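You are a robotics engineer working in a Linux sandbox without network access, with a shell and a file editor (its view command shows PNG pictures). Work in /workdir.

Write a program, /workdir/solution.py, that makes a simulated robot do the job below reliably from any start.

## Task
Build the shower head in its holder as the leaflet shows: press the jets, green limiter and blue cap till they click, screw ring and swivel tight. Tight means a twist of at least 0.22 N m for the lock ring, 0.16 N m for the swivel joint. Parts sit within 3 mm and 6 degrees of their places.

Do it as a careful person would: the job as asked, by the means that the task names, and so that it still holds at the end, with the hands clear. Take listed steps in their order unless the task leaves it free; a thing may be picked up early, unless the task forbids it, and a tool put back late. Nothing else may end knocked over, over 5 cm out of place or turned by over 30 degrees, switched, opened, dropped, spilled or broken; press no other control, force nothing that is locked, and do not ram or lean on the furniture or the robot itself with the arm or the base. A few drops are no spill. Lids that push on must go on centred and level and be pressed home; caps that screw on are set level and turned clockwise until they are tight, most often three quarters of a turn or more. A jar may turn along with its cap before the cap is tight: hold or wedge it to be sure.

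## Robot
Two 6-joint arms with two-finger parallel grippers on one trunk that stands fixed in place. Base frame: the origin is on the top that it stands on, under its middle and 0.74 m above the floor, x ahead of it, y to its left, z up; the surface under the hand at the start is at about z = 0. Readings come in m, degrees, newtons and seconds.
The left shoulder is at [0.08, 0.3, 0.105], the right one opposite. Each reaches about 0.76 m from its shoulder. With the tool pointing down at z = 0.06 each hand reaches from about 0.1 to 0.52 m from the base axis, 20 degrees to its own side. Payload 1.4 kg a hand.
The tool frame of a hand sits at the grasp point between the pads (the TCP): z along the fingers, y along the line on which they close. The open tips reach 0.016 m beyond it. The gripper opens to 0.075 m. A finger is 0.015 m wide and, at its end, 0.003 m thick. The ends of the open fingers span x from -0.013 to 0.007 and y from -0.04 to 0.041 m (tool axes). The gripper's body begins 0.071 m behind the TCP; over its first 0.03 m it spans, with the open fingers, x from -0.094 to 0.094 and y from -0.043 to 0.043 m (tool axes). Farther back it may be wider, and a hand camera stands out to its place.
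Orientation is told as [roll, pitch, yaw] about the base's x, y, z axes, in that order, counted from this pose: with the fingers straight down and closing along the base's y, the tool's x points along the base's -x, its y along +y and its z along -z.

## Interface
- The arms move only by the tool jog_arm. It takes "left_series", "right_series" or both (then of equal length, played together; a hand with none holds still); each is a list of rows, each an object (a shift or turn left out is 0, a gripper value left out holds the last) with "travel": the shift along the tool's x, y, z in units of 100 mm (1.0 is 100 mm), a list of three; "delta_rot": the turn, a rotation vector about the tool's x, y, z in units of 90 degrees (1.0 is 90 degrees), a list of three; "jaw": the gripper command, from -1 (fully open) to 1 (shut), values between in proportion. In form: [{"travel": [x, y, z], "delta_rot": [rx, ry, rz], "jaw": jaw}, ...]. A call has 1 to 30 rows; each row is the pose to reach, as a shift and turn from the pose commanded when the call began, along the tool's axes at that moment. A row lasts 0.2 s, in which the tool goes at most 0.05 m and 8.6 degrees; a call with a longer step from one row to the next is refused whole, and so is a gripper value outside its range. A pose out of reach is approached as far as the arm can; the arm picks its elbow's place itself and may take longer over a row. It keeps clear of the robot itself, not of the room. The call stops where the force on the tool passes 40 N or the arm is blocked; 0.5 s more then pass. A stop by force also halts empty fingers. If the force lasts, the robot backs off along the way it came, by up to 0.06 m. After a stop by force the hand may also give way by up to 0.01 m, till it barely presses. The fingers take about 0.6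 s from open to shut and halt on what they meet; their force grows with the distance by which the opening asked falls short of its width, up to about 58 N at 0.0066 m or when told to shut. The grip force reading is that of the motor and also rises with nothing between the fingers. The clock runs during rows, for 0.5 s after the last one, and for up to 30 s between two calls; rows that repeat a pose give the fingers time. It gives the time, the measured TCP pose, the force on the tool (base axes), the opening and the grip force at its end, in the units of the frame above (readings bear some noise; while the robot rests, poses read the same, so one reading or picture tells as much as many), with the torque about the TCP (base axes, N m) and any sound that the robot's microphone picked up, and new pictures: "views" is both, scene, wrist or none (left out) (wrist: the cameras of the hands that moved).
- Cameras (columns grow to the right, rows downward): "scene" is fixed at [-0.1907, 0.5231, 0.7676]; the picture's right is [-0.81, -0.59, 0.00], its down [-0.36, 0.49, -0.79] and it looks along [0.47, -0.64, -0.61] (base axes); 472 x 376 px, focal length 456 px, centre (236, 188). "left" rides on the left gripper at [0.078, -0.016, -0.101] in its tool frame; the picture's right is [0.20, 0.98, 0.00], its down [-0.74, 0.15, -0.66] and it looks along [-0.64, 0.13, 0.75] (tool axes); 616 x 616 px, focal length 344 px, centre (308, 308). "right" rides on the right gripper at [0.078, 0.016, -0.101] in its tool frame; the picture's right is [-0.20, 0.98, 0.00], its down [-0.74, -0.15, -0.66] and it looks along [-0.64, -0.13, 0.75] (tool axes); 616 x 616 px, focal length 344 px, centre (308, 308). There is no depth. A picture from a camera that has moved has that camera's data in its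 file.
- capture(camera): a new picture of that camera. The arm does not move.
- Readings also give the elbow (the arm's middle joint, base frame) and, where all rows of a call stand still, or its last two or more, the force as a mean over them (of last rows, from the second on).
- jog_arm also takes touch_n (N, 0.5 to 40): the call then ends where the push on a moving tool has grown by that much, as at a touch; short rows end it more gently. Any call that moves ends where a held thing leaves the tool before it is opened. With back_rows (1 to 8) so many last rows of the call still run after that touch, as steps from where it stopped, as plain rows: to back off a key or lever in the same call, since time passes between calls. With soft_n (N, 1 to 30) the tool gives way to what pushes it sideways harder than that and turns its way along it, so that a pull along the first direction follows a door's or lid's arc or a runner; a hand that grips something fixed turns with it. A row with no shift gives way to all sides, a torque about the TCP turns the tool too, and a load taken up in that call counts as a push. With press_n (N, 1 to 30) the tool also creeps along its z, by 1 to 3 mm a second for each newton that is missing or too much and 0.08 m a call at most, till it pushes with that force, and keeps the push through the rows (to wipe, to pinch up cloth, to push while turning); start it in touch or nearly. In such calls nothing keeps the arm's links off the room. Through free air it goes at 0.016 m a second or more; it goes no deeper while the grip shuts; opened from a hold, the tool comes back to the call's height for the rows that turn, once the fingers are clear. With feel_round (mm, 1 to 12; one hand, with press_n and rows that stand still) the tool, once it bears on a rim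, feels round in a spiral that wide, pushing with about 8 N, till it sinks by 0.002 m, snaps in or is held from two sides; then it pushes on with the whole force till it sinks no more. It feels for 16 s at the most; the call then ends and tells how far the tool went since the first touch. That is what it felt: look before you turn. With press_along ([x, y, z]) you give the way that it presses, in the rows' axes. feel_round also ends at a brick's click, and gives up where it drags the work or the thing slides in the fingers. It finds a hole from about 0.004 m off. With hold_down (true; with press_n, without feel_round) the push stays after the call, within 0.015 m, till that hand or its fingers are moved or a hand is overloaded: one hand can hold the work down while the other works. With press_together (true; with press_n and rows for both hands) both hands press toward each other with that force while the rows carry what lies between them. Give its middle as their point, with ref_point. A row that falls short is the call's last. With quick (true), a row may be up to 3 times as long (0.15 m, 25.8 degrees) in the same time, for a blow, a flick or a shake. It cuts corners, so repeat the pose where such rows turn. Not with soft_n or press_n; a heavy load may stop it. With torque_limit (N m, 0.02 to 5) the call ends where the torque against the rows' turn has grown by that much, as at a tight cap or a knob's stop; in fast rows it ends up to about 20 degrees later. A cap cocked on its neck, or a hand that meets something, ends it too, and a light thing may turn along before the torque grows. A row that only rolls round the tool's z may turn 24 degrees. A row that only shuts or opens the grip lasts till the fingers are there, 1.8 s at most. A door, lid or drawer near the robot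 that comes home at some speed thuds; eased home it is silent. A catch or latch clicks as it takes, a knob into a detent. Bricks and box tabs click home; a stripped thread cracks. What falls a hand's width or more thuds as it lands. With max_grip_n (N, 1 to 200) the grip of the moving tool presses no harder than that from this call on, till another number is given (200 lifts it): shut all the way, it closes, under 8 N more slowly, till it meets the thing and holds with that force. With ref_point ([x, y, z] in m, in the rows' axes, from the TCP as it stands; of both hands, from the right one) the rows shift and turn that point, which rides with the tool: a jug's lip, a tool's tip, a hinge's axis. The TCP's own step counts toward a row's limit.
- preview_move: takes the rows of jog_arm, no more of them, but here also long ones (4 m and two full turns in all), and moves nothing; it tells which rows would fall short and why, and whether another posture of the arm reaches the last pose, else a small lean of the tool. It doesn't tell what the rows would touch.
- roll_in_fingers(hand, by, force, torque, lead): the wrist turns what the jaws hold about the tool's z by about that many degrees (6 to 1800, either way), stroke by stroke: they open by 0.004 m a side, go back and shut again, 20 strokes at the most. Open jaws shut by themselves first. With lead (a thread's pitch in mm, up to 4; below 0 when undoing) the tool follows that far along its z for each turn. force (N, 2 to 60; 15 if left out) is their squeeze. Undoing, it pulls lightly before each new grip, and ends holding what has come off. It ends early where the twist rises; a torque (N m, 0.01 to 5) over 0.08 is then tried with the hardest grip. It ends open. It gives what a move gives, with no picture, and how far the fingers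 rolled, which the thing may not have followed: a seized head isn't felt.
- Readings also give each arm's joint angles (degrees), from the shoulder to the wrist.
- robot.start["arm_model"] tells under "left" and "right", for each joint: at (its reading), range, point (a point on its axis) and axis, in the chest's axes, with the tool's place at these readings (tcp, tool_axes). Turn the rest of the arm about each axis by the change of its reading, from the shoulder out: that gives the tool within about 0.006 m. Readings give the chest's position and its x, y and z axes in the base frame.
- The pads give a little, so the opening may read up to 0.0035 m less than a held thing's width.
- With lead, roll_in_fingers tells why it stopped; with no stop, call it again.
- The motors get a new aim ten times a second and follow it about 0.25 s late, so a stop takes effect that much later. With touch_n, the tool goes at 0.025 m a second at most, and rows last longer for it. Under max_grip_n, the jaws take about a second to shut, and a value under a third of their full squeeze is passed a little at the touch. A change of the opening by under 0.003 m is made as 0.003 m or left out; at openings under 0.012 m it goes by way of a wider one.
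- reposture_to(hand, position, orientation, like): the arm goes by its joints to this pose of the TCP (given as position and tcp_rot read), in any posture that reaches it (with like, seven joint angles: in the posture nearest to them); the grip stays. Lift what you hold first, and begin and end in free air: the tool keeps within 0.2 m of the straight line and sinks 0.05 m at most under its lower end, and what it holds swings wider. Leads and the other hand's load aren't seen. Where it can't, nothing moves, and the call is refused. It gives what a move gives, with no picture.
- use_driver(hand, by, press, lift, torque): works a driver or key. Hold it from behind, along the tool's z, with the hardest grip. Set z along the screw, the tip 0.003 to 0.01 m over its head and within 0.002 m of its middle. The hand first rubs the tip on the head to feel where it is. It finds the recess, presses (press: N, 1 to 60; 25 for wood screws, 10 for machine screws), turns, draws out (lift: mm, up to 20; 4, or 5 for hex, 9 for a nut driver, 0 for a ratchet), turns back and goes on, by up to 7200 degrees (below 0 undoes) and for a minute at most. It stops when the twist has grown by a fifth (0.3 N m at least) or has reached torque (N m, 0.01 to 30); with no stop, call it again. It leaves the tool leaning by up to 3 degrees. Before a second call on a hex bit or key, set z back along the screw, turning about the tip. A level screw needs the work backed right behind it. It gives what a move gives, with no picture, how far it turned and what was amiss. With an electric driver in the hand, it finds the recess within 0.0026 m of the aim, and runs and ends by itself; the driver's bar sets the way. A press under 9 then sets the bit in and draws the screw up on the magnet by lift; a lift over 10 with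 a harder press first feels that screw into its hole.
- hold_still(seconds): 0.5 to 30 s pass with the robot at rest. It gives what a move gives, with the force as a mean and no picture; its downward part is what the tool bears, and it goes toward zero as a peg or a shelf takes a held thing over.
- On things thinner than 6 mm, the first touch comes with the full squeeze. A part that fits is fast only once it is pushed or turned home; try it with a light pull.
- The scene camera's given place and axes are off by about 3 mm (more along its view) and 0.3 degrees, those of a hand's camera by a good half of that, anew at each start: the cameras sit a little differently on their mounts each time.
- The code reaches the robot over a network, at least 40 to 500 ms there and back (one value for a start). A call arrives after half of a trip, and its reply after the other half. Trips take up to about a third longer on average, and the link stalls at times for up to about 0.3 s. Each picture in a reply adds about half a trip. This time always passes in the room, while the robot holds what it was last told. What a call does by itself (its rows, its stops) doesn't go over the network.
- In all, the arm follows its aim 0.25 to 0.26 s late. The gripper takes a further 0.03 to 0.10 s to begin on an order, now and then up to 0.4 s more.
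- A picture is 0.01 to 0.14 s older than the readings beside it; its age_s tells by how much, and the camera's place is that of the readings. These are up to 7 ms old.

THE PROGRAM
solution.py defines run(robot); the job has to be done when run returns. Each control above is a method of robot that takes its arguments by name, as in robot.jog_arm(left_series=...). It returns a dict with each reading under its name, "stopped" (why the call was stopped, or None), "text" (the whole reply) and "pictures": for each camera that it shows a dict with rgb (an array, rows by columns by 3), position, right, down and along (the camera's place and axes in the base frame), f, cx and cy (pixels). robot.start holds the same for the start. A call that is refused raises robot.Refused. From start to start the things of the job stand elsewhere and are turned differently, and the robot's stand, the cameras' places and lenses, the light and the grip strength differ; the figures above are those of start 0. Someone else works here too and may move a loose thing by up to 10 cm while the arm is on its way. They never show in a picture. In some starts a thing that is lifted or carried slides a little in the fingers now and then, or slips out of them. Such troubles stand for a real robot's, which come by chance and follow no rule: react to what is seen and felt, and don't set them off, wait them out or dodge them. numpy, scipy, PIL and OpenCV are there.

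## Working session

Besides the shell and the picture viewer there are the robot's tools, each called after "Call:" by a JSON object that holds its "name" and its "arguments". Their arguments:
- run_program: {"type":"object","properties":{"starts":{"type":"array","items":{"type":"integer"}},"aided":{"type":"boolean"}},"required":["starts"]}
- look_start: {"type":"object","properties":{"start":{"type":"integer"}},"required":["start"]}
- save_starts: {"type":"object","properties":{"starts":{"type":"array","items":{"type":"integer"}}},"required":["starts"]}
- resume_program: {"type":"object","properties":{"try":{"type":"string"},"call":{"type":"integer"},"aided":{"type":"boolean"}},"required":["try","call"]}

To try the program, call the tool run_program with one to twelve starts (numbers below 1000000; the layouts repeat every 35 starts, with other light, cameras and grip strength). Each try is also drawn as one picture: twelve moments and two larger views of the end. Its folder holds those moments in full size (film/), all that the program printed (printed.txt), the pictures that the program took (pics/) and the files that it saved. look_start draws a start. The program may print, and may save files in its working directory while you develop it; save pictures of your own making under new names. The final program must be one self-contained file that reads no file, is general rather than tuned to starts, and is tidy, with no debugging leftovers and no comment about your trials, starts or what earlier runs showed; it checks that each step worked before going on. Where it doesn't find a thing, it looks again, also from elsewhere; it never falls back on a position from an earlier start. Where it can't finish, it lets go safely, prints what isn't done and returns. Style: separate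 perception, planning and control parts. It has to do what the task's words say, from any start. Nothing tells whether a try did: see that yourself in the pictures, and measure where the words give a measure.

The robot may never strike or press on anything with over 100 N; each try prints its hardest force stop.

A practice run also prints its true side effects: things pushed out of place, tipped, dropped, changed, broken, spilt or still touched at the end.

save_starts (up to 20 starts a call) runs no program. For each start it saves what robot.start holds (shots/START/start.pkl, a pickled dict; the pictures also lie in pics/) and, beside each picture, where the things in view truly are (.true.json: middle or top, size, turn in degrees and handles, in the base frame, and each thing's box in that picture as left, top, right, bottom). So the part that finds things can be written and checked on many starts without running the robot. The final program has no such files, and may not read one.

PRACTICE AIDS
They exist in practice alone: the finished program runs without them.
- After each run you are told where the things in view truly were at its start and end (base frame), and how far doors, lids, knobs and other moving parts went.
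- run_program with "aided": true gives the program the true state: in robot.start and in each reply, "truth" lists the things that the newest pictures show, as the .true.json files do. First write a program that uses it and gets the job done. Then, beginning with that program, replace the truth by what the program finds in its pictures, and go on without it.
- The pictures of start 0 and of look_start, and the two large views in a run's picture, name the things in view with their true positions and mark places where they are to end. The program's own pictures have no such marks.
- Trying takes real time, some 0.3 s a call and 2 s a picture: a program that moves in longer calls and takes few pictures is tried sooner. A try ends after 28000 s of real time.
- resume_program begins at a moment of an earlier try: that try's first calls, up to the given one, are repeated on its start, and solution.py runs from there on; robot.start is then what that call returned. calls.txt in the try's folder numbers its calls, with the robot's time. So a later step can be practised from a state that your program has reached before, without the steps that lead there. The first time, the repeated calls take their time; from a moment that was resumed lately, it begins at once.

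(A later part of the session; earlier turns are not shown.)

View /workdir/tmp/a.png

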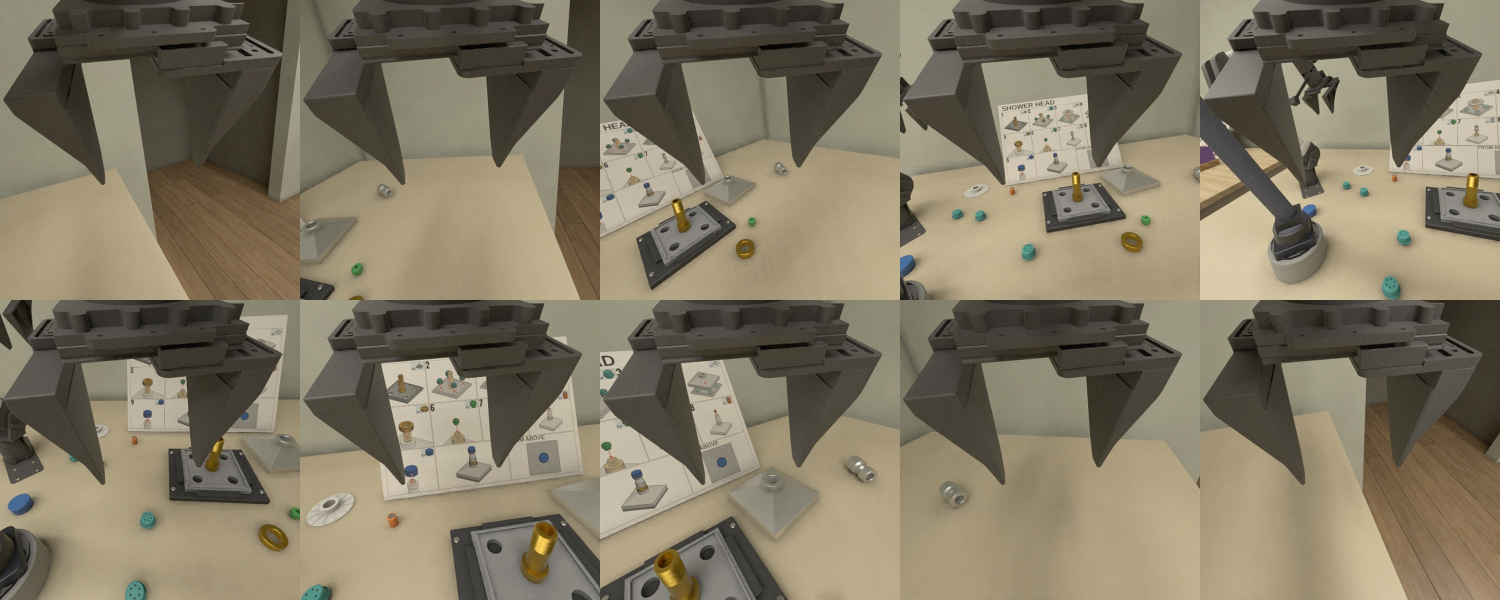

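```bash
cd /workdir; cat src/b_models.py src/c_vision.py src/d_calibration.py
```

```text
# =============================================================================
# Models: the shapes of the holder, the parts and the fingers (given in mm)
# =============================================================================

# Points on edges, each with the edge's direction and the way out of the surface.
# contrast: +1 if the outside is brighter, -1 if darker, 0 if it can be either.
# rim: the point counts only where it lies on the body's outline.
Edges = namedtuple("Edges", "points tangents outwards contrast rim")


def edges_at(points, tangents, outwards, contrast, rim):
    count = len(points)
    return Edges(points * MM, np.broadcast_to(tangents, (count, 3)), np.broadcast_to(outwards, (count, 3)),
                 np.full(count, contrast), np.full(count, rim))


def joined(edge_sets):
    return Edges(*map(np.concatenate, zip(*edge_sets)))


def spokes(angles):
    return np.c_[np.cos(angles), np.sin(angles), np.zeros(len(angles))]


def circle(radius, height, centre=(0, 0), contrast=0, rim=False):
    count = 8 * round(1 + radius / 4)
    out = spokes((np.arange(count) + 0.5) * math.tau / count)
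    return edges_at(out * radius + (*centre, height), np.cross(UP, out), out, contrast, rim)


def line(start, end, outward, contrast=0, rim=False, count=24):
    start, way = np.array(start, float), np.subtract(end, start)
    shares = np.linspace(0.07, 0.93, count)[:, None]
    return edges_at(start + shares * way, unit(way), np.array(outward, float), contrast, rim)


def corners(half_x, half_y, height):
    return np.array([(half_x, half_y, height), (-half_x, half_y, height),
                     (-half_x, -half_y, height), (half_x, -half_y, height)], float)


def rectangle(half_x, half_y, height, contrast=0, rim=False):
    ends = corners(half_x, half_y, height)
    return joined(line(a, b, np.cross(unit(b - a), UP), contrast, rim) for a, b in zip(ends, np.roll(ends, -1, 0)))


def cone(low, high, sides=24):
    """The half-spaces of a convex solid, from (distance to the faces, height) below and above."""
    slope = (high[0] - low[0]) / (high[1] - low[1])
    norm = math.hypot(1, slope)
    normals = (spokes(np.arange(sides) * math.tau / sides) - slope * UP) / norm
    limits = np.r_[np.full(sides, (low[0] - slope * low[1]) / norm), high[1], -low[1]]
    return np.vstack([normals, UP, -UP]), limits * MM


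def block(half_x, half_y, bottom, top):
    return np.vstack([np.eye(3), -np.eye(3)]), np.array([half_x, half_y, top, half_x, half_y, -bottom]) * MM


class Body:
    """A shape as a camera sees it: fixed edges, a turned profile, and solids that hide things."""

    def __init__(self, edges=(), solids=(), profile=()):
        self.profile = np.array(profile, float).reshape(-1, 2)
        self.flanks = [(a, b) for a, b in zip(self.profile, self.profile[1:]) if b[1] > a[1]]
        self.edges = joined([*edges, *(circle(r, z, rim=True) for r, z in self.profile)])
        self.solids = [*solids, *(cone(a * (0.99, 1), b * (0.99, 1)) for a, b in self.flanks)]

    def outline(self, eye):
        """The edges with the limbs of the round flanks, seen from a point in the body's frame."""
        found = [self.edges]
        for low, high in self.flanks:
            slope = (high[0] - low[0]) / (high[1] - low[1])
            cosine = (low[0] + slope * (eye[2] / MM - low[1])) / max(length(eye[:2]) / MM, 1e-6)
            count = round((high[1] - low[1]) / 1.6)
            if abs(cosine) < 0.98 and count > 1:
                for out in spokes(math.atan2(eye[1], eye[0]) + math.acos(cosine) * np.array([1, -1])):
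                    found.append(line(out * low[0] + UP * low[1], out * high[0] + UP * high[1], out, 0, True, count))
        return joined(found)

    def hides(self, eye, points, margin=0.0):
        """Whether the body lies on the way from the eye to each point."""
        hidden = np.zeros(len(points), bool)
        for normals, limits in self.solids:
            slack, rate = limits + margin - points @ normals.T, (eye - points) @ normals.T
            share = slack / np.where(np.abs(rate) < 1e-12, 1e-12, rate)
            hidden |= np.where(rate < 0, share, 0).max(1).clip(0) < np.where(rate >= 0, share, 1).min(1).clip(max=1)
        return hidden


def holder_body(bare=True):
    """The holder with the face plate; a bare plate still shows its holes and the foot of its stem."""
    edges = [circle(4, 13.4, corner[:2], -1) for corner in corners(55, 82, 0)]
    edges += [rectangle(73.7, 89.7, 10.5, 1, rim=True)]
    solids = [block(73.7, 89.7, 0, 10.5), block(60, 60, 10.5, 20), block(72, 40, 10.5, 17), block(40, 72, 10.5, 17),
              cone((13.7, 20), (13.7, 33.6)), cone((9.9, 33.6), (9.9, 93))]
    if bare:
        edges += [circle(9.76, 20, corner[:2], 1) for corner in corners(34, 34, 0)]
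        edges += [rectangle(60, 60, 20, -1), circle(13.85, 20), circle(6.3, 94), circle(9.15, 94)]
    return Body(edges, solids)


def finger_point(side, width, finger, x, out, z):
    """A point of a finger (+1 or -1), counted outward from its inner face, in the tool's frame."""
    return np.array([x, finger * (1 if side == "right" else -1) * (width / MM / 2 + out), z])


FINGER_LINES = {
    1: [((6.2, 2.6, 16.7), (6.05, 7.4, -9.5), 1), ((6.05, 7.7, -11.3), (5.6, 24.9, -51.4), 1),
        ((-7.4, -0.35, 11.9), (-44, 2.1, -27.4), -1), ((-6, 0.1, 14.2), (5.1, 0.1, 14.7), -1)],
    -1: [((5.6, 2.7, 16.45), (5.8, 6.9, -8.3), 1), ((5.9, 6.4, -8.9), (6.3, 21.9, -47.2), 1),
         ((-7.2, -0.45, 14.3), (-44, 1.5, -27.7), -1), ((-6, 0.05, 16), (5.1, 0.1, 16.2), -1)]}
FINGER_PIECES = [
    [(6, 0, 16.3), (-6, 0, 16.3), (6, 2.8, 16.3), (6, 7.4, -10), (6, 0, -10), (-29, 0, -10)],
    [(6, 7.4, -10), (6, 0, -10), (-29, 0, -10), (6, 26, -52), (6, 26, -69), (6, 0, -69), (-84, 2, -69)]]


def fingers_body(side, width):
    return Body([line(finger_point(side, width, finger, *start), finger_point(side, width, finger, *end),
                      finger_point(side, 0, finger, 0, out, 0), 1, count=8 + round(abs(end[2] - start[2]) / 3))
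                 for finger, lines in FINGER_LINES.items() for start, end, out in lines])


def shell_body():
    eaves, neck = corners(60, 60, 15.5), corners(12.5, 12.5, 37)
    ridges = [line(low, high, unit(np.cross(low, UP))) for low, high in zip(eaves, neck)]
    return Body([circle(10.65, 47.8), circle(18.7, 47.8), rectangle(60, 60, 15.5), rectangle(60, 60, 0, rim=True), *ridges],
                [block(59.8, 59.8, 0, 15.5), cone((59.8, 15.5), (12.3, 37), 4)], [(18.9, 35), (18.9, 47.3)])


class Kind:
    """A sort of part. Its frame is at the middle of its foot; it is gripped from above on a round
    band of the given radius, with the fingertips at the given height."""

    def __init__(self, name, body, grip_radius, tip_height):
        self.name, self.body = name, body
        self.grip_width, self.tip_height = 2 * grip_radius * MM, tip_height * MM
        self.height, self.radius = body.edges.points[:, 2].max(), np.hypot(*body.edges.points[:, :2].T).max()


JET = Kind("jet", Body(profile=[(8.9, 0), (9.5, 0.7), (9.5, 7), (13.1, 7), (13.5, 7.4), (13.5, 8.6), (13.1, 9),
                                (11, 9), (11, 19), (10.2, 19.8)]), 11, 12)
SPREADER = Kind("spreader", Body([circle(10.7, 14, contrast=1), circle(16, 14), circle(16, 3.3)],
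                                 profile=[(40, 0), (40, 2.8), (16, 3.3), (16, 14)]), 16, 5.5)
SHELL = Kind("shell", shell_body(), 19, 38)
RING = Kind("lock ring", Body([circle(10.7, 12)], profile=[(17.7, 0), (18.2, 0.7), (18.2, 11.3), (17.7, 12)]), 18, 3.5)
LIMITER = Kind("limiter", Body([circle(2.75, 16, contrast=1)],
                               profile=[(5.4, 0), (6, 0.8), (6, 6.7), (8.7, 6.7), (8.7, 15), (7.7, 16)]), 8.7, 9.3)
SWIVEL = Kind("swivel", Body([circle(11, 0), circle(8.1, 54), circle(15.6, 0), circle(14.4, 54)],
                             profile=[(16, 0.4), (16, 23.7), (14, 24), (13, 28), (12.4, 32.5), (9.5, 38), (9.5, 40),
                                      (14.9, 40.5), (14.9, 53.5)]), 15, 42)
FILTER = Kind("filter", Body([circle(5.35, 21)], profile=[(7.1, 0), (7.7, 1), (7.7, 20), (6.9, 21)]), 7.7, 13)
CAP = Kind("cap", Body(profile=[(17.9, 0), (18, 17), (17.6, 17.7)]), 18, 6)
# =============================================================================
# Perception: pictures, and fitting the models' edges to them
# =============================================================================

class Picture:
    def __init__(self, data):
        self.rgb = np.ascontiguousarray(data["rgb"]).astype(np.float32) / 255
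        self.lab = cv2.cvtColor(self.rgb, cv2.COLOR_RGB2Lab)
        self.size = np.array(self.rgb.shape[1::-1])
        self.focal, self.centre = float(data["f"]), np.array([data["cx"], data["cy"]]) - 0.5
        left, _, right = np.linalg.svd(np.array([data["right"], data["down"], data["along"]]).T)
        self.told = frame(left @ right, data["position"])
        self.covered = np.zeros(self.rgb.shape[:2], bool)

    def pixels(self, points):
        """Where points of the camera's frame show."""
        return points[..., :2] / np.maximum(points[..., 2:], 1e-3) * self.focal + self.centre

    def rays(self, pixels):
        flat = (np.asarray(pixels, float) - self.centre) / self.focal
        return np.concatenate([flat, np.ones(flat.shape[:-1] + (1,))], -1)

    def shows(self, points):
        """Whether points of the camera's frame are in the picture and clear of the gripper."""
        pixels = self.pixels(points)
        inside = (points[:, 2] > 0.02) & (pixels > 3).all(1) & (pixels < self.size - 4).all(1)
        columns, rows = np.rint(pixels[inside]).astype(int).T
        inside[inside] = ~self.covered[rows, columns]
        return inside


def sampled(image, pixels):
    pixels = pixels.astype(np.float32)
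    return cv2.remap(image, pixels[..., 0], pixels[..., 1], cv2.INTER_LINEAR, borderMode=cv2.BORDER_REPLICATE)


class Trace:
    """The visible edge points of a body in a picture; pose takes the body to the camera's frame."""

    def __init__(self, picture, body, pose, screens=()):
        eye = inverse(pose)[:3, 3]
        edges = body.outline(eye)
        points = carry(pose, edges.points)
        pixels = picture.pixels(points)
        along = picture.pixels(carry(pose, edges.points + 1e-4 * edges.tangents)) - pixels
        out = picture.pixels(carry(pose, edges.points + 1e-4 * edges.outwards)) - pixels
        normals = along[:, ::-1] * (1, -1) / (np.linalg.norm(along, axis=1, keepdims=True) + 1e-12)
        normals *= np.where((normals * out).sum(1) < 0, -1, 1)[:, None]
        seen = picture.shows(points)
        seen[seen] = ~body.hides(eye, edges.points[seen], -0.15 * MM)
        rims = seen & edges.rim
        beside = pixels[rims] + normals[rims] * (0.25 * MM * picture.focal / points[rims, 2:])
        seen[rims] = ~body.hides(eye, carry(inverse(pose), picture.rays(beside) * (points[rims, 2:] + 0.2)))
        for screen, screen_pose in screens:
            back = inverse(screen_pose)
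            seen[seen] = ~screen.hides(back[:3, 3], carry(back, points[seen]), 0.7 * MM)
        self.picture, self.pose, self.count, self.index = picture, pose, int(seen.sum()), np.flatnonzero(seen)
        self.own, self.points, self.pixels = edges.points[seen], points[seen], pixels[seen]
        self.normals, self.contrast, self.rim = normals[seen], edges.contrast[seen], edges.rim[seen]

    def strength(self, reach):
        """How much the picture changes at each half-pixel step across each edge point."""
        steps = np.arange(-reach - 1, reach + 1.01, 0.5)
        across = self.pixels[:, None] + steps[:, None] * self.normals[:, None]
        along = self.normals[:, None, ::-1] * (1, -1)
        colours = sum(sampled(self.picture.lab, across + k * along) for k in (-1, 0, 1)) / 3
        change = (colours[:, 3:-1] - colours[:, 1:-3]) / 2 + (colours[:, 4:] - colours[:, :-4]) / 4
        signed = np.maximum(change[..., 0] * self.contrast[:, None], 0)
        return steps[2:-2], np.where(self.contrast[:, None], signed, np.linalg.norm(change * (1, 1.3, 1.3), axis=2))

    def offsets(self, reach):
        """How far out of each point the picture's edge lies, and how clear it is (0 to 1)."""
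        steps, strength = self.strength(reach)
        inner = strength[:, 1:-1]
        peaks = (inner >= strength[:, :-2]) & (inner > strength[:, 2:])
        scores = peaks * np.sqrt(inner) * np.exp(-(steps[1:-1] / reach) ** 2)
        best = scores.argmax(1) + 1
        before, top, after = (strength[np.arange(self.count), best + k] for k in (-1, 0, 1))
        fine = np.clip((before - after) / 2 / np.minimum(before - 2 * top + after, -1e-6), -0.5, 0.5)
        return steps[best] + fine / 2, (scores.max(1) > 0) * top ** 2 / (top ** 2 + 9)

    def jacobian(self):
        """How far each point moves across its edge when the body shifts and turns in its own frame."""
        depth = self.points[:, 2:]
        inward = -(self.normals * self.points[:, :2]).sum(1, keepdims=True) / depth
        slope = np.hstack([self.normals, inward]) * self.picture.focal / depth @ self.pose[:3, :3]
        return np.hstack([slope, np.cross(self.own, slope)])


# pose: body to camera; quality: the share of edge points that agree; information: from the picture alone.
Match = namedtuple("Match", "pose quality count information")


def leeway(millimetres, degrees):
    """The information of a guess that may be off by so much along and about the three axes."""
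    spread = np.r_[np.broadcast_to(millimetres, 3) * MM, np.radians(np.broadcast_to(degrees, 3))]
    return np.diag(spread ** -2.0)


def fit_edges(picture, body, guess, prior, reaches=(6, 4, 2.5, 2), screens=()):
    """Moves a guessed pose till the body's edges lie on those of the picture."""
    pose = guess
    for reach in reaches:
        trace = Trace(picture, body, pose, screens)
        if trace.count < 8:
            return Match(pose, 0.0, trace.count, np.zeros((6, 6)))
        (offsets, clarity), slopes = trace.offsets(reach), trace.jacobian()
        pull, step = prior @ untwist(inverse(guess) @ pose), np.zeros(6)
        for scale in np.geomspace(reach * 0.7, max(reach * 0.15, 0.45), 7):
            weights = clarity / (1 + ((offsets - slopes @ step) / scale) ** 2) ** 2 / max(scale, 0.8) ** 2
            information = slopes.T @ (slopes * weights[:, None])
            step = np.linalg.solve(information + prior, slopes.T @ (weights * offsets) - pull)
        pose = pose @ twist(step)
    agree = np.abs(offsets - slopes @ step) < 0.9
    return Match(pose, float((clarity * agree).mean()), trace.count, information)


def slide_onto_edges(picture, body, guess, span, screens=()):
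    """The guess, shifted across the picture by up to span pixels to where most edges agree."""
    trace = Trace(picture, body, guess, screens)
    if trace.count < 8:
        return guess
    steps, strength = trace.strength(span * 1.42 + 2)
    strength = cv2.GaussianBlur(strength / (strength + 5), (0, 0), sigmaX=min(1 + span / 12, 3), sigmaY=0.01)
    ticks = np.linspace(-span, span, min(2 * round(span) + 1, 51))
    moves = np.stack(np.meshgrid(ticks, ticks), -1).reshape(-1, 2)
    cells = np.rint((moves @ trace.normals.T - steps[0]) * 2).astype(int)
    best = moves[strength[np.arange(trace.count), cells].sum(1).argmax()]
    middle = trace.pixels.mean(0)
    return turning(picture.rays(middle), picture.rays(middle + best)) @ guess
# =============================================================================
# Perception: where a hand and its camera truly are
# =============================================================================

def cover_gripper(picture, side, width, mount):
    """Marks the pixels that show the gripper; mount is the camera's pose in the tool's frame."""
    mask = np.zeros(picture.covered.shape, np.uint8)
    for finger, piece in itertools.product((1, -1), FINGER_PIECES):
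        points = np.array([finger_point(side, width, finger, *point) for point in piece]) * MM
        hull = cv2.convexHull(np.rint(picture.pixels(carry(inverse(mount), points))).astype(np.int32))
        cv2.fillConvexPoly(mask, hull, 1)
    palm = np.array([(-94, -60, -67), (-94, 60, -67), (8, 60, -67), (8, -60, -67), (20, -60, -130), (20, 60, -130)])
    cv2.fillConvexPoly(mask, cv2.convexHull(np.rint(picture.pixels(carry(inverse(mount), palm * MM))).astype(np.int32)), 1)
    picture.covered = cv2.dilate(mask, np.ones((5, 5), np.uint8)) > 0


def measure_mount(side, shots, told):
    """The camera's pose in the tool's frame, from pictures of the fingers at several openings."""
    reaches = (14, 10, 6, 4, 2.5, 2)
    matches = [fit_edges(picture, fingers_body(side, width), inverse(told), leeway(2, 0.17), reaches)
               for picture, width in shots]
    errors = [untwist(told @ match.pose) for match in matches if match.quality > 0.5]
    return twist(-np.median(errors, axis=0)) @ told if errors else told


class Calibration:
    """Learns from views of the holder how an arm differs from its readings.

    The values are the joints' zero errors, their sag, and errors of the arm's stand and of its tool.
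    """

    USUAL = np.radians(np.r_[np.zeros(6), 0.3, 0.0, 0.35, np.zeros(12)])
    SPREAD = np.r_[np.radians([1, 1.2, 1.2, 3.5, 3.5, 3.5, 0.25, 0.4, 0.3]),
                   0.02, 0.02, 0.007, np.radians([0.7, 1, 3]), 0.002, 0.002, 0.002, np.radians([0.25, 0.25, 0.25])]
    VIEW_ERROR = np.linalg.inv(leeway(0.4, 0.15))

    def __init__(self, linkage, mount):
        self.linkage, self.mount = linkage, mount
        self.views = []
        self.adopt(self.USUAL, np.diag(self.SPREAD ** 2))

    def adopt(self, values, covariance):
        self.values, self.covariance = values, covariance
        self.stand = shift(self.linkage.root) @ twist(values[9:15]) @ shift(-self.linkage.root)
        self.tool = twist(values[15:21])

    @staticmethod
    def loads(joints):
        """The weight that bears on each joint, in units of its own."""
        upper, fore, wrist = np.sin(np.radians(np.cumsum(joints[1:4]) - (0, Linkage.CRANK, 0)))
        loads = np.zeros((6, 3))
        loads[1:4] = np.diag([upper + 0.6 * fore + 0.15 * wrist, 0.6 * fore + 0.15 * wrist, wrist])
        return loads

    def errors(self, joints):
        return np.degrees(self.values[:6] + self.loads(joints) @ self.values[6:9])

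    def pose(self, joints):
        """The tool's true pose."""
        return self.stand @ self.linkage.pose(joints + self.errors(joints)) @ self.tool

    def camera(self, joints):
        return self.pose(joints) @ self.mount

    def solve(self, pose):
        """The joint readings at which the tool truly has this pose."""
        true = self.linkage.solve(inverse(self.stand) @ pose @ inverse(self.tool))
        return None if true is None else true - self.errors(true - np.degrees(self.values[:6]))

    def slopes(self, joints, thing):
        """How a thing seen from these joints seems to move, in its own frame, with each value."""
        points, axes, _ = self.linkage.chain(joints + self.errors(joints))
        tool = self.pose(joints)

        def turns(points, axes):
            return np.hstack([np.cross(axes, thing[:3, 3] - points) @ thing[:3, :3], axes @ thing[:3, :3]]).T

        def shifts(axes):
            return np.hstack([axes @ thing[:3, :3], np.zeros((3, 3))]).T

        of_joints = turns(carry(self.stand, points), axes @ self.stand[:3, :3].T)
        return np.hstack([of_joints, of_joints @ self.loads(joints), shifts(np.eye(3)),
                          turns(self.linkage.root, np.eye(3)), shifts(tool[:3, :3].T),
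                          turns(tool[:3, 3], tool[:3, :3].T)])

    def doubt(self, joints, thing):
        """The covariance with which a thing of known pose is foreseen in the picture."""
        slopes = self.slopes(joints, thing)
        return slopes @ self.covariance @ slopes.T + self.VIEW_ERROR

    def learn(self, joints, match, thing):
        weight = match.information @ np.linalg.inv(np.eye(6) + self.VIEW_ERROR @ match.information)
        self.views.append((joints, match.pose, thing, weight))
        for _ in range(3 if len(self.views) < 8 else 1):
            total = np.diag(self.SPREAD ** -2.0)
            pull = total @ (self.USUAL - self.values)
            for joints, seen, thing, weight in self.views:
                miss = untwist(inverse(thing) @ self.camera(joints) @ seen)
                slopes = self.slopes(joints, thing)
                trust = 1 if len(self.views) < 6 or seen is match.pose else 1 / math.sqrt(1 + miss @ weight @ miss / 20)
                total += trust * slopes.T @ weight @ slopes
                pull -= trust * slopes.T @ weight @ miss
            self.adopt(self.values + np.linalg.solve(total, pull), np.linalg.inv(total))
```

```bash
cd /workdir; cat src/f_space.py src/h_arm.py dev/lib.py dev/last.sh
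```

```text
# =============================================================================
# Planning: free space and routes through it
# =============================================================================

def row_of_balls(start, end, radius, count):
    return np.c_[np.linspace(start, end, count), np.full(count, radius)]


FINGER_BALLS = np.vstack([
    row_of_balls((4, 1.5, 14.5), (4, 5.5, -10), 2, 5), row_of_balls((-4.5, 1.5, 14.5), (-27, 2, -10), 2, 6),
    row_of_balls((3, 8, -17), (2, 22, -52), 4, 5), row_of_balls((-32, 3, -18), (-86, 10, -68), 4, 9),
    row_of_balls((-12, 5, -20), (-40, 14, -58), 6, 4), row_of_balls((0, 20, -66), (-84, 20, -70), 8, 5)])
PALM_BALLS = np.vstack([
    *(row_of_balls((x, -34, -81), (x, 34, -81), 12, 4) for x in (-6, -31, -57, -83)),
    row_of_balls((-44, 0, -105), (-44, 0, -165), 36, 3), row_of_balls((0, 4, -122), (62, 13, -114), 9, 4),
    [(84, 16, -108, 17)]])


TRUNK_BALLS = row_of_balls((0, 0, 0), (-0.04, 0, 0.4), 0.042, 11)


def hand_balls(side, width, load):
    """Balls (x, y, z, radius) in the tool's frame that fill a hand and what it holds."""
    parts = [PALM_BALLS * (1, 1 if side == "right" else -1, 1, 1) * MM]
    parts += [(FINGER_BALLS + (0, width / MM / 2, 0, 0)) * (1, finger, 1, 1) * MM for finger in (1, -1)]
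    if load:
        parts.append(np.c_[carry(load.pose, load.kind.cloud), np.full(len(load.kind.cloud), 1 * MM)])
    return np.vstack(parts)


def arm_balls(calibration, joints, hand):
    """The balls of an arm in the world: of its hand and wrist, its links, and its stand and upper arm."""
    linkage = calibration.linkage
    points, axes, tool = linkage.chain(joints + calibration.errors(joints))
    root, shoulder, elbow, knuckle, centre, _ = points
    outer = np.vstack([np.c_[carry(tool @ calibration.tool, hand[:, :3]), hand[:, 3]],
                       (*(centre - axes[4] * linkage.sign * 0.05), 0.042)])
    links = np.c_[elbow + np.linspace(-0.2, 1, 7)[:, None] * (knuckle - elbow), np.full(7, 0.05)]
    inner = np.vstack([np.c_[root + np.outer((-0.09, -0.04, 0.01), UP), np.full(3, 0.068)],
                       np.c_[shoulder + np.outer((0.25, 0.4, 0.55, 0.7), elbow - shoulder), np.full(4, 0.05)]])
    return [np.c_[carry(calibration.stand, balls[:, :3]), balls[:, 3]] for balls in (outer, links, inner)]


def gap_between(balls, others):
    squares = (balls[:, :3] ** 2).sum(1)[:, None] + (others[:, :3] ** 2).sum(1)
    return (np.sqrt(np.abs(squares - 2 * balls[:, :3] @ others[:, :3].T)) - balls[:, 3:] - others[:, 3]).min()


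class Space:
    """What an arm has to keep clear of: the table, convex solids, and balls."""

    def __init__(self, things, balls):
        normals, limits = [UP[None]], [np.zeros(1)]
        for solids, pose in things:
            for own_normals, own_limits in solids:
                normals.append(own_normals @ pose[:3, :3].T)
                limits.append(own_limits + normals[-1] @ pose[:3, 3])
        self.firsts = np.cumsum([0] + [len(each) for each in limits[:-1]])
        self.normals, self.limits, self.balls = np.vstack(normals), np.concatenate(limits), balls

    def distances(self, points):
        """How far each point is from each solid, at least; the table comes first."""
        return np.maximum.reduceat(self.normals @ points.T - self.limits[:, None], self.firsts)

    def gaps(self, balls):
        """The least distance from these balls to the table, and to everything else."""
        to_solids = (self.distances(balls[:, :3]) - balls[:, 3]).min(1)
        return to_solids[0], min(to_solids[1:].min(initial=1), gap_between(balls, self.balls))


class Router:
    """Finds routes in joint space for one arm with a given opening and load."""

    REACH = np.array([0.45, 0.45, 0.4, 0.25, 0.18, 0.12]) * math.pi / 180

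    def __init__(self, calibration, space, width, load=None):
        self.calibration, self.space = calibration, space
        self.hand = hand_balls(calibration.linkage.side, width, load)
        self.random = np.random.default_rng(0)

    def gaps(self, joints):
        outer, links, inner = arm_balls(self.calibration, joints, self.hand)
        to_table, to_others = self.space.gaps(np.vstack([outer, links]))
        return to_table, min(to_others, gap_between(outer, inner))

    def gap(self, joints):
        return min(self.gaps(joints))

    def span(self, one, other):
        return np.linalg.norm((other - one) * self.REACH, axis=-1)

    def route(self, start, goal, margin):
        """Joint positions from start to goal; the margin narrows toward an end that is tighter."""
        ends = [(joints, self.gap(joints) - 1 * MM) for joints in (start, goal)]

        def spare(joints):
            return self.gap(joints) - min(margin, *(gap + 0.15 * self.span(end, joints) for end, gap in ends))

        def free(one, other):
            done, whole = 0.0, self.span(one, other)
            while done < whole:
                left = spare(one + (other - one) * done / whole)
                if left < 0:
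                    return False
                done += max(left * 0.7, 6 * MM)
            return True

        if free(start, goal):
            return [goal]
        trees = [[[start]], [[goal]]]
        low, high = Linkage.LOW + (5, 30, 30, 60, 30, 5), Linkage.HIGH - (5, 30, 25, 3, 30, 5)
        for attempt in range(900):
            near = start + (goal - start) * self.random.uniform()
            spread = np.array([8, 14, 14, 14, 8, 12]) * (0.5 + attempt / 60)
            via = np.clip(near + self.random.normal(size=6) * np.minimum(spread, 50), low, high)
            if spare(via) < 0:
                continue
            joins = []
            for tree in trees:
                nearest = sorted(tree, key=lambda branch: len(branch) * 0.04 + self.span(branch[-1], via))[:2]
                joins.append(next((branch for branch in nearest if free(branch[-1], via)), None))
                if joins[-1]:
                    tree.append(joins[-1] + [via])
            if all(joins):
                return self.shortened(joins[0] + [via] + joins[1][::-1], free)[1:]
        raise Trouble("no free route for the arm")

    @staticmethod
    def shortened(points, free):
        for share, index in itertools.product((1, 0.5, 0.5, 0.3), range(1, len(points) - 1)):
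            before, point, after = points[index - 1:index + 2]
            moved = point + ((before + after) / 2 - point) * share
            if free(before, moved) and free(moved, after):
                points[index] = moved
        return points
# =============================================================================
# Control: one arm
# =============================================================================

OPEN = 0.075


class Arm:
    """Moves an arm by its true pose, making up for the friction and play of its joints."""

    PLAY = np.array([0.17, 0.05, 0.03, 0.04, 0.07, 0.05])
    LAG = np.array([0.27, 0.52, 0.44, 0.42, 0.42, 0.38])

    def __init__(self, robot, side):
        self.robot, self.side, self.linkage = robot, side, Linkage(side)
        self.opening, self.lag = OPEN, np.array([self.LAG, -self.LAG])
        told = pose_from_reading(robot.start[f"{side}_position"], robot.start[f"{side}_tcp_rot"])
        self.aim = self.linkage.solve(told)
        self.note(robot.start)
        self.told_mount = inverse(told) @ Picture(robot.start["pictures"][side]).told
        self.calibration = Calibration(self.linkage, self.told_mount)

    def note(self, reply):
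        side, self.reply = self.side, reply
        reading = self.linkage.solve(pose_from_reading(reply[f"{side}_position"], reply[f"{side}_tcp_rot"]))
        self.reading = np.delete(reply[f"{side}_joint angles"], 2) if reading is None else reading
        self.joints = self.reading - self.PLAY * np.clip((self.aim - self.reading) / (0.55 * self.LAG), -1, 1)
        self.width = reply[f"{side}_width"]

    @property
    def pose(self):
        return self.calibration.pose(self.joints)

    def picture(self):
        """What the hand's camera shows now."""
        if self.side not in (self.reply.get("pictures") or {}):
            self.reply = {**self.reply, "pictures": self.robot.capture(camera=self.side)["pictures"]}
        picture = Picture(self.reply["pictures"][self.side])
        cover_gripper(picture, self.side, self.width, self.calibration.mount)
        picture.joints, picture.pose = self.joints, self.calibration.camera(self.joints)
        return picture

    def send(self, aims, look=False, **options):
        """Plays joint aims as rows; True if all of them ran."""
        aims = self.paced(aims, 0.045)
        for first in range(0, len(aims), 30):
            batch, back = aims[first:first + 30], inverse(self.linkage.pose(self.aim))
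            steps = [untwist(back @ self.linkage.pose(aim)) for aim in batch]
            rows = [{"travel": (step[:3] * 10).tolist(), "delta_rot": (step[3:] * 2 / math.pi).tolist(),
                     "jaw": 1 - 2 * self.opening / OPEN} for step in steps]
            views = "wrist" if look and first + 30 >= len(aims) else "none"
            reply = self.robot.jog_arm(**{f"{self.side}_series": rows}, views=views, **options)
            self.aim = batch[-1]
            self.note(reply)
            if reply["stopped"]:
                self.aim = self.reading
                return False
            if "out of reach" in reply["text"]:
                self.take_aim()
                return False
        return True

    def take_aim(self):
        """Makes the robot's aim known again; the hand must be in free air."""
        self.aim = np.clip(self.reading, Linkage.LOW + 0.5, Linkage.HIGH - 0.5)
        position, orientation = reading_from_pose(self.linkage.pose(self.aim))
        self.note(self.robot.reposture_to(hand=self.side, position=position, orientation=orientation))

    def aims_for(self, goals):
        """Aims that lead each joint's goal by what it trails when it moves that way."""
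        aims, aim, at = [], self.aim, self.joints
        for goal in goals:
            moving = np.abs(goal - at) > 0.06
            lead = np.where(goal > at, self.lag[0] + self.PLAY, self.lag[1] - self.PLAY)
            aim, at = np.where(moving, goal + lead, aim), np.where(moving, goal, at)
            aims.append(np.clip(aim, Linkage.LOW + 0.2, Linkage.HIGH - 0.2))
        return aims

    def paced(self, aims, stride):
        """The aims with others between them, so that no row is longer than the stride or turns too far."""
        rows = []
        for one, other in zip([self.aim, *aims], aims):
            count = 1
            while True:
                stops = np.linspace(one, other, count + 1)
                poses = [self.linkage.pose(stop) for stop in stops]
                steps = [untwist(inverse(a) @ b) for a, b in zip(poses, poses[1:])]
                excess = max(max(length(step[:3]) / stride, length(step[3:]) / 0.14) for step in steps)
                if excess <= 1:
                    break
                count = max(count + 1, int(count * excess))
            rows += list(stops[1:])
        return rows

    def follow(self, goals, stride=0.035, look=False, rest=0, **options):
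        """Passes through joint goals."""
        before = self.joints if len(goals) < 2 else goals[-2]
        rows = self.paced(self.aims_for(goals), stride)
        return self.send(rows + rows[-1:] * max(rest, int(look)), look, **options)

    def glide(self, goals, look=False, **options):
        """Passes through joint goals after a short run-up, so that each joint comes from one side only."""
        way = np.where(goals[-1] >= goals[0], 1, -1)
        lead, back = way * (self.LAG + self.PLAY), way * (self.LAG + self.PLAY + 0.25)
        rows = [goals[0] - back] * 2 + [goals[0] + lead] + [goal + lead for goal in goals]
        return self.send(rows + rows[-1:] * int(look), look, **options)

    def line_to(self, pose, spacing=0.008):
        """Joint goals along the straight line to a true pose."""
        start = self.pose
        step = untwist(inverse(start) @ pose)
        count = 1 + int(max(length(step[:3]) / spacing, length(step[3:]) / 0.1))
        goals = [self.calibration.solve(between(start, pose, (index + 1) / count)) for index in range(count)]
        if min(map(self.linkage.room, goals)) < -1:
            raise Trouble("a pose is out of reach")
        return goals

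    def grip(self, opening, force=200, look=False):
        self.opening = opening
        return self.send([self.aim] * 2, look, max_grip_n=force)
"""dev loader: executes the source files into one namespace"""
import glob,pickle,sys,os,time,json
for _f in sorted(glob.glob('/workdir/src/*.py')): exec(compile(open(_f).read(),_f,'exec'))
np.set_printoptions(suppress=True,linewidth=200,precision=2)
def draw(pic,items,sc=3,crop='auto',gamma=0.7,text=None,pad=12):
    im=cv2.resize((255*pic.rgb[:,:,::-1]**gamma).astype(np.uint8),None,fx=sc,fy=sc,interpolation=cv2.INTER_CUBIC); U=[]
    for it in items:
        t=Trace(pic,*it)
        if not t.count: continue
        off,cl=t.offsets(2); U.append(t.pixels)
        for uv,o,c in zip(t.pixels,off,cl):
            cv2.circle(im,tuple(np.rint(((uv+.5)*sc-.5)*4).astype(int)),5,(0,255,0) if abs(o)<.7 and c>.3 else (0,0,255),-1,cv2.LINE_AA,2)
    if isinstance(crop,str) and U:
        u=np.vstack(U); lo=np.maximum(u.min(0)-pad,0)*sc; hi=(u.max(0)+pad)*sc; im=im[int(lo[1]):int(hi[1]),int(lo[0]):int(hi[0])]
    elif crop is not None and not isinstance(crop,str): im=im[int(crop[1]*sc):int(crop[3]*sc),int(crop[0]*sc):int(crop[2]*sc)]
    im=np.ascontiguousarray(im[::-1,::-1] if pic.size[0]==616 else im)
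    if text: cv2.putText(im,text,(4,18),0,0.6,(0,255,255),2)
    return im
def tile(ims,cols,size=None,name='a',texts=None):
    if size: ims=[cv2.resize(i,None,fx=size/max(i.shape[:2]),fy=size/max(i.shape[:2]),interpolation=cv2.INTER_AREA) for i in ims]
    if texts:
        for i,t in zip(ims,texts): cv2.putText(i,str(t),(4,14),0,0.5,(0,255,255),1,cv2.LINE_AA)
    H=max(i.shape[0] for i in ims);W=max(i.shape[1] for i in ims)
    ims=[np.pad(i,((0,H-i.shape[0]),(0,W-i.shape[1]),(0,0))) for i in ims]
    while len(ims)%cols: ims.append(ims[0]*0)
    cv2.imwrite(f'/workdir/tmp/{name}.png',np.vstack([np.hstack(ims[i:i+cols]) for i in range(0,len(ims),cols)]))
def bundle(make,dims,free,obs,rounds=4,reach=2.5,dsd=1.0):
    """obs: list of (picture, pose, prior, screens); dims in mm"""
    dims=dict(dims); poses=[o[1] for o in obs]
    for it in range(rounds):
        body=make(dims); pert=[make({**dims,k:dims[k]+1e-4}) for k in free]; D=[]
        for (pic,T0,Pr,scr),T in zip(obs,poses):
            t=Trace(pic,body,T,scr); off,cl=t.offsets(reach); J=t.jacobian(); eye=inverse(T)[:3,3]; n=len(body.outline(eye).points); cols=[]
            for b in pert:
                P=b.outline(eye).points
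                cols.append(((P[t.index]-t.own)*J[:,:3]).sum(1)/1e-4 if len(P)==n else np.zeros(t.count))
            D.append((off,cl,J,np.stack(cols,1),Pr,untwist(inverse(T0)@T)))
        xs=[np.zeros(6) for _ in obs]; d=np.zeros(len(free))
        for s in np.geomspace(reach*.7,.45,7):
            A=np.eye(len(free))/dsd**2; g=np.zeros(len(free)); keep=[]
            for (off,cl,J,Jd,Pr,e),x in zip(D,xs):
                r=off-J@x-Jd@d; w=cl/(1+(r/s)**2)**2
                Hi=np.linalg.inv(J.T@(J*w[:,None])+Pr); B=J.T@(Jd*w[:,None]); gp=J.T@(w*off)-Pr@e
                A+=Jd.T@(Jd*w[:,None])-B.T@Hi@B; g+=Jd.T@(w*off)-B.T@Hi@gp; keep.append((Hi,B,gp))
            d=np.linalg.solve(A,g); xs=[Hi@(gp-B@d) for Hi,B,gp in keep]
        for k,dd in zip(free,d): dims[k]=float(dims[k]+dd)
        poses=[T@twist(x) for T,x in zip(poses,xs)]
    return dims,poses,dict(zip(free,np.sqrt(np.diag(np.linalg.inv(A))).round(2).tolist()))
def plot(series,W=520,H=270,title='',x=None):
    im=np.full((H,W,3),255,np.uint8); lo=min(np.min(s) for s in series); hi=max(np.max(s) for s in series)+1e-9
    step=10**math.floor(math.log10((hi-lo)/2.5)); step*=5 if (hi-lo)/step>20 else 2 if (hi-lo)/step>10 else 1
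    Y_=lambda v:int(H-8-(v-lo)/(hi-lo)*(H-24))
    for v in np.arange(math.ceil(lo/step)*step,hi,step): cv2.line(im,(0,Y_(v)),(W,Y_(v)),(215,215,215)); cv2.putText(im,f'{v:.3g}',(0,Y_(v)),0,.35,(0,0,0),1,cv2.LINE_AA)
    for s,c in zip(series,[(200,0,0),(0,0,220),(0,150,0),(0,140,220),(150,0,150),(0,0,0)]):
        xs=np.arange(len(s)) if x is None else np.array(x); pts=[(int(30+(W-35)*(a-xs.min())/(np.ptp(xs)+1e-9)),Y_(v)) for a,v in zip(xs,s)]
        cv2.polylines(im,[np.array(pts)],False,c,1,cv2.LINE_AA)
        for p in pts: cv2.circle(im,p,1,c,-1)
    cv2.putText(im,title,(W//2,12),0,.45,(0,0,0),1,cv2.LINE_AA); return im
cat $(ls -d /workdir/runs/* | tail -1)/log.txt | cut -c1-${1:-260}
```

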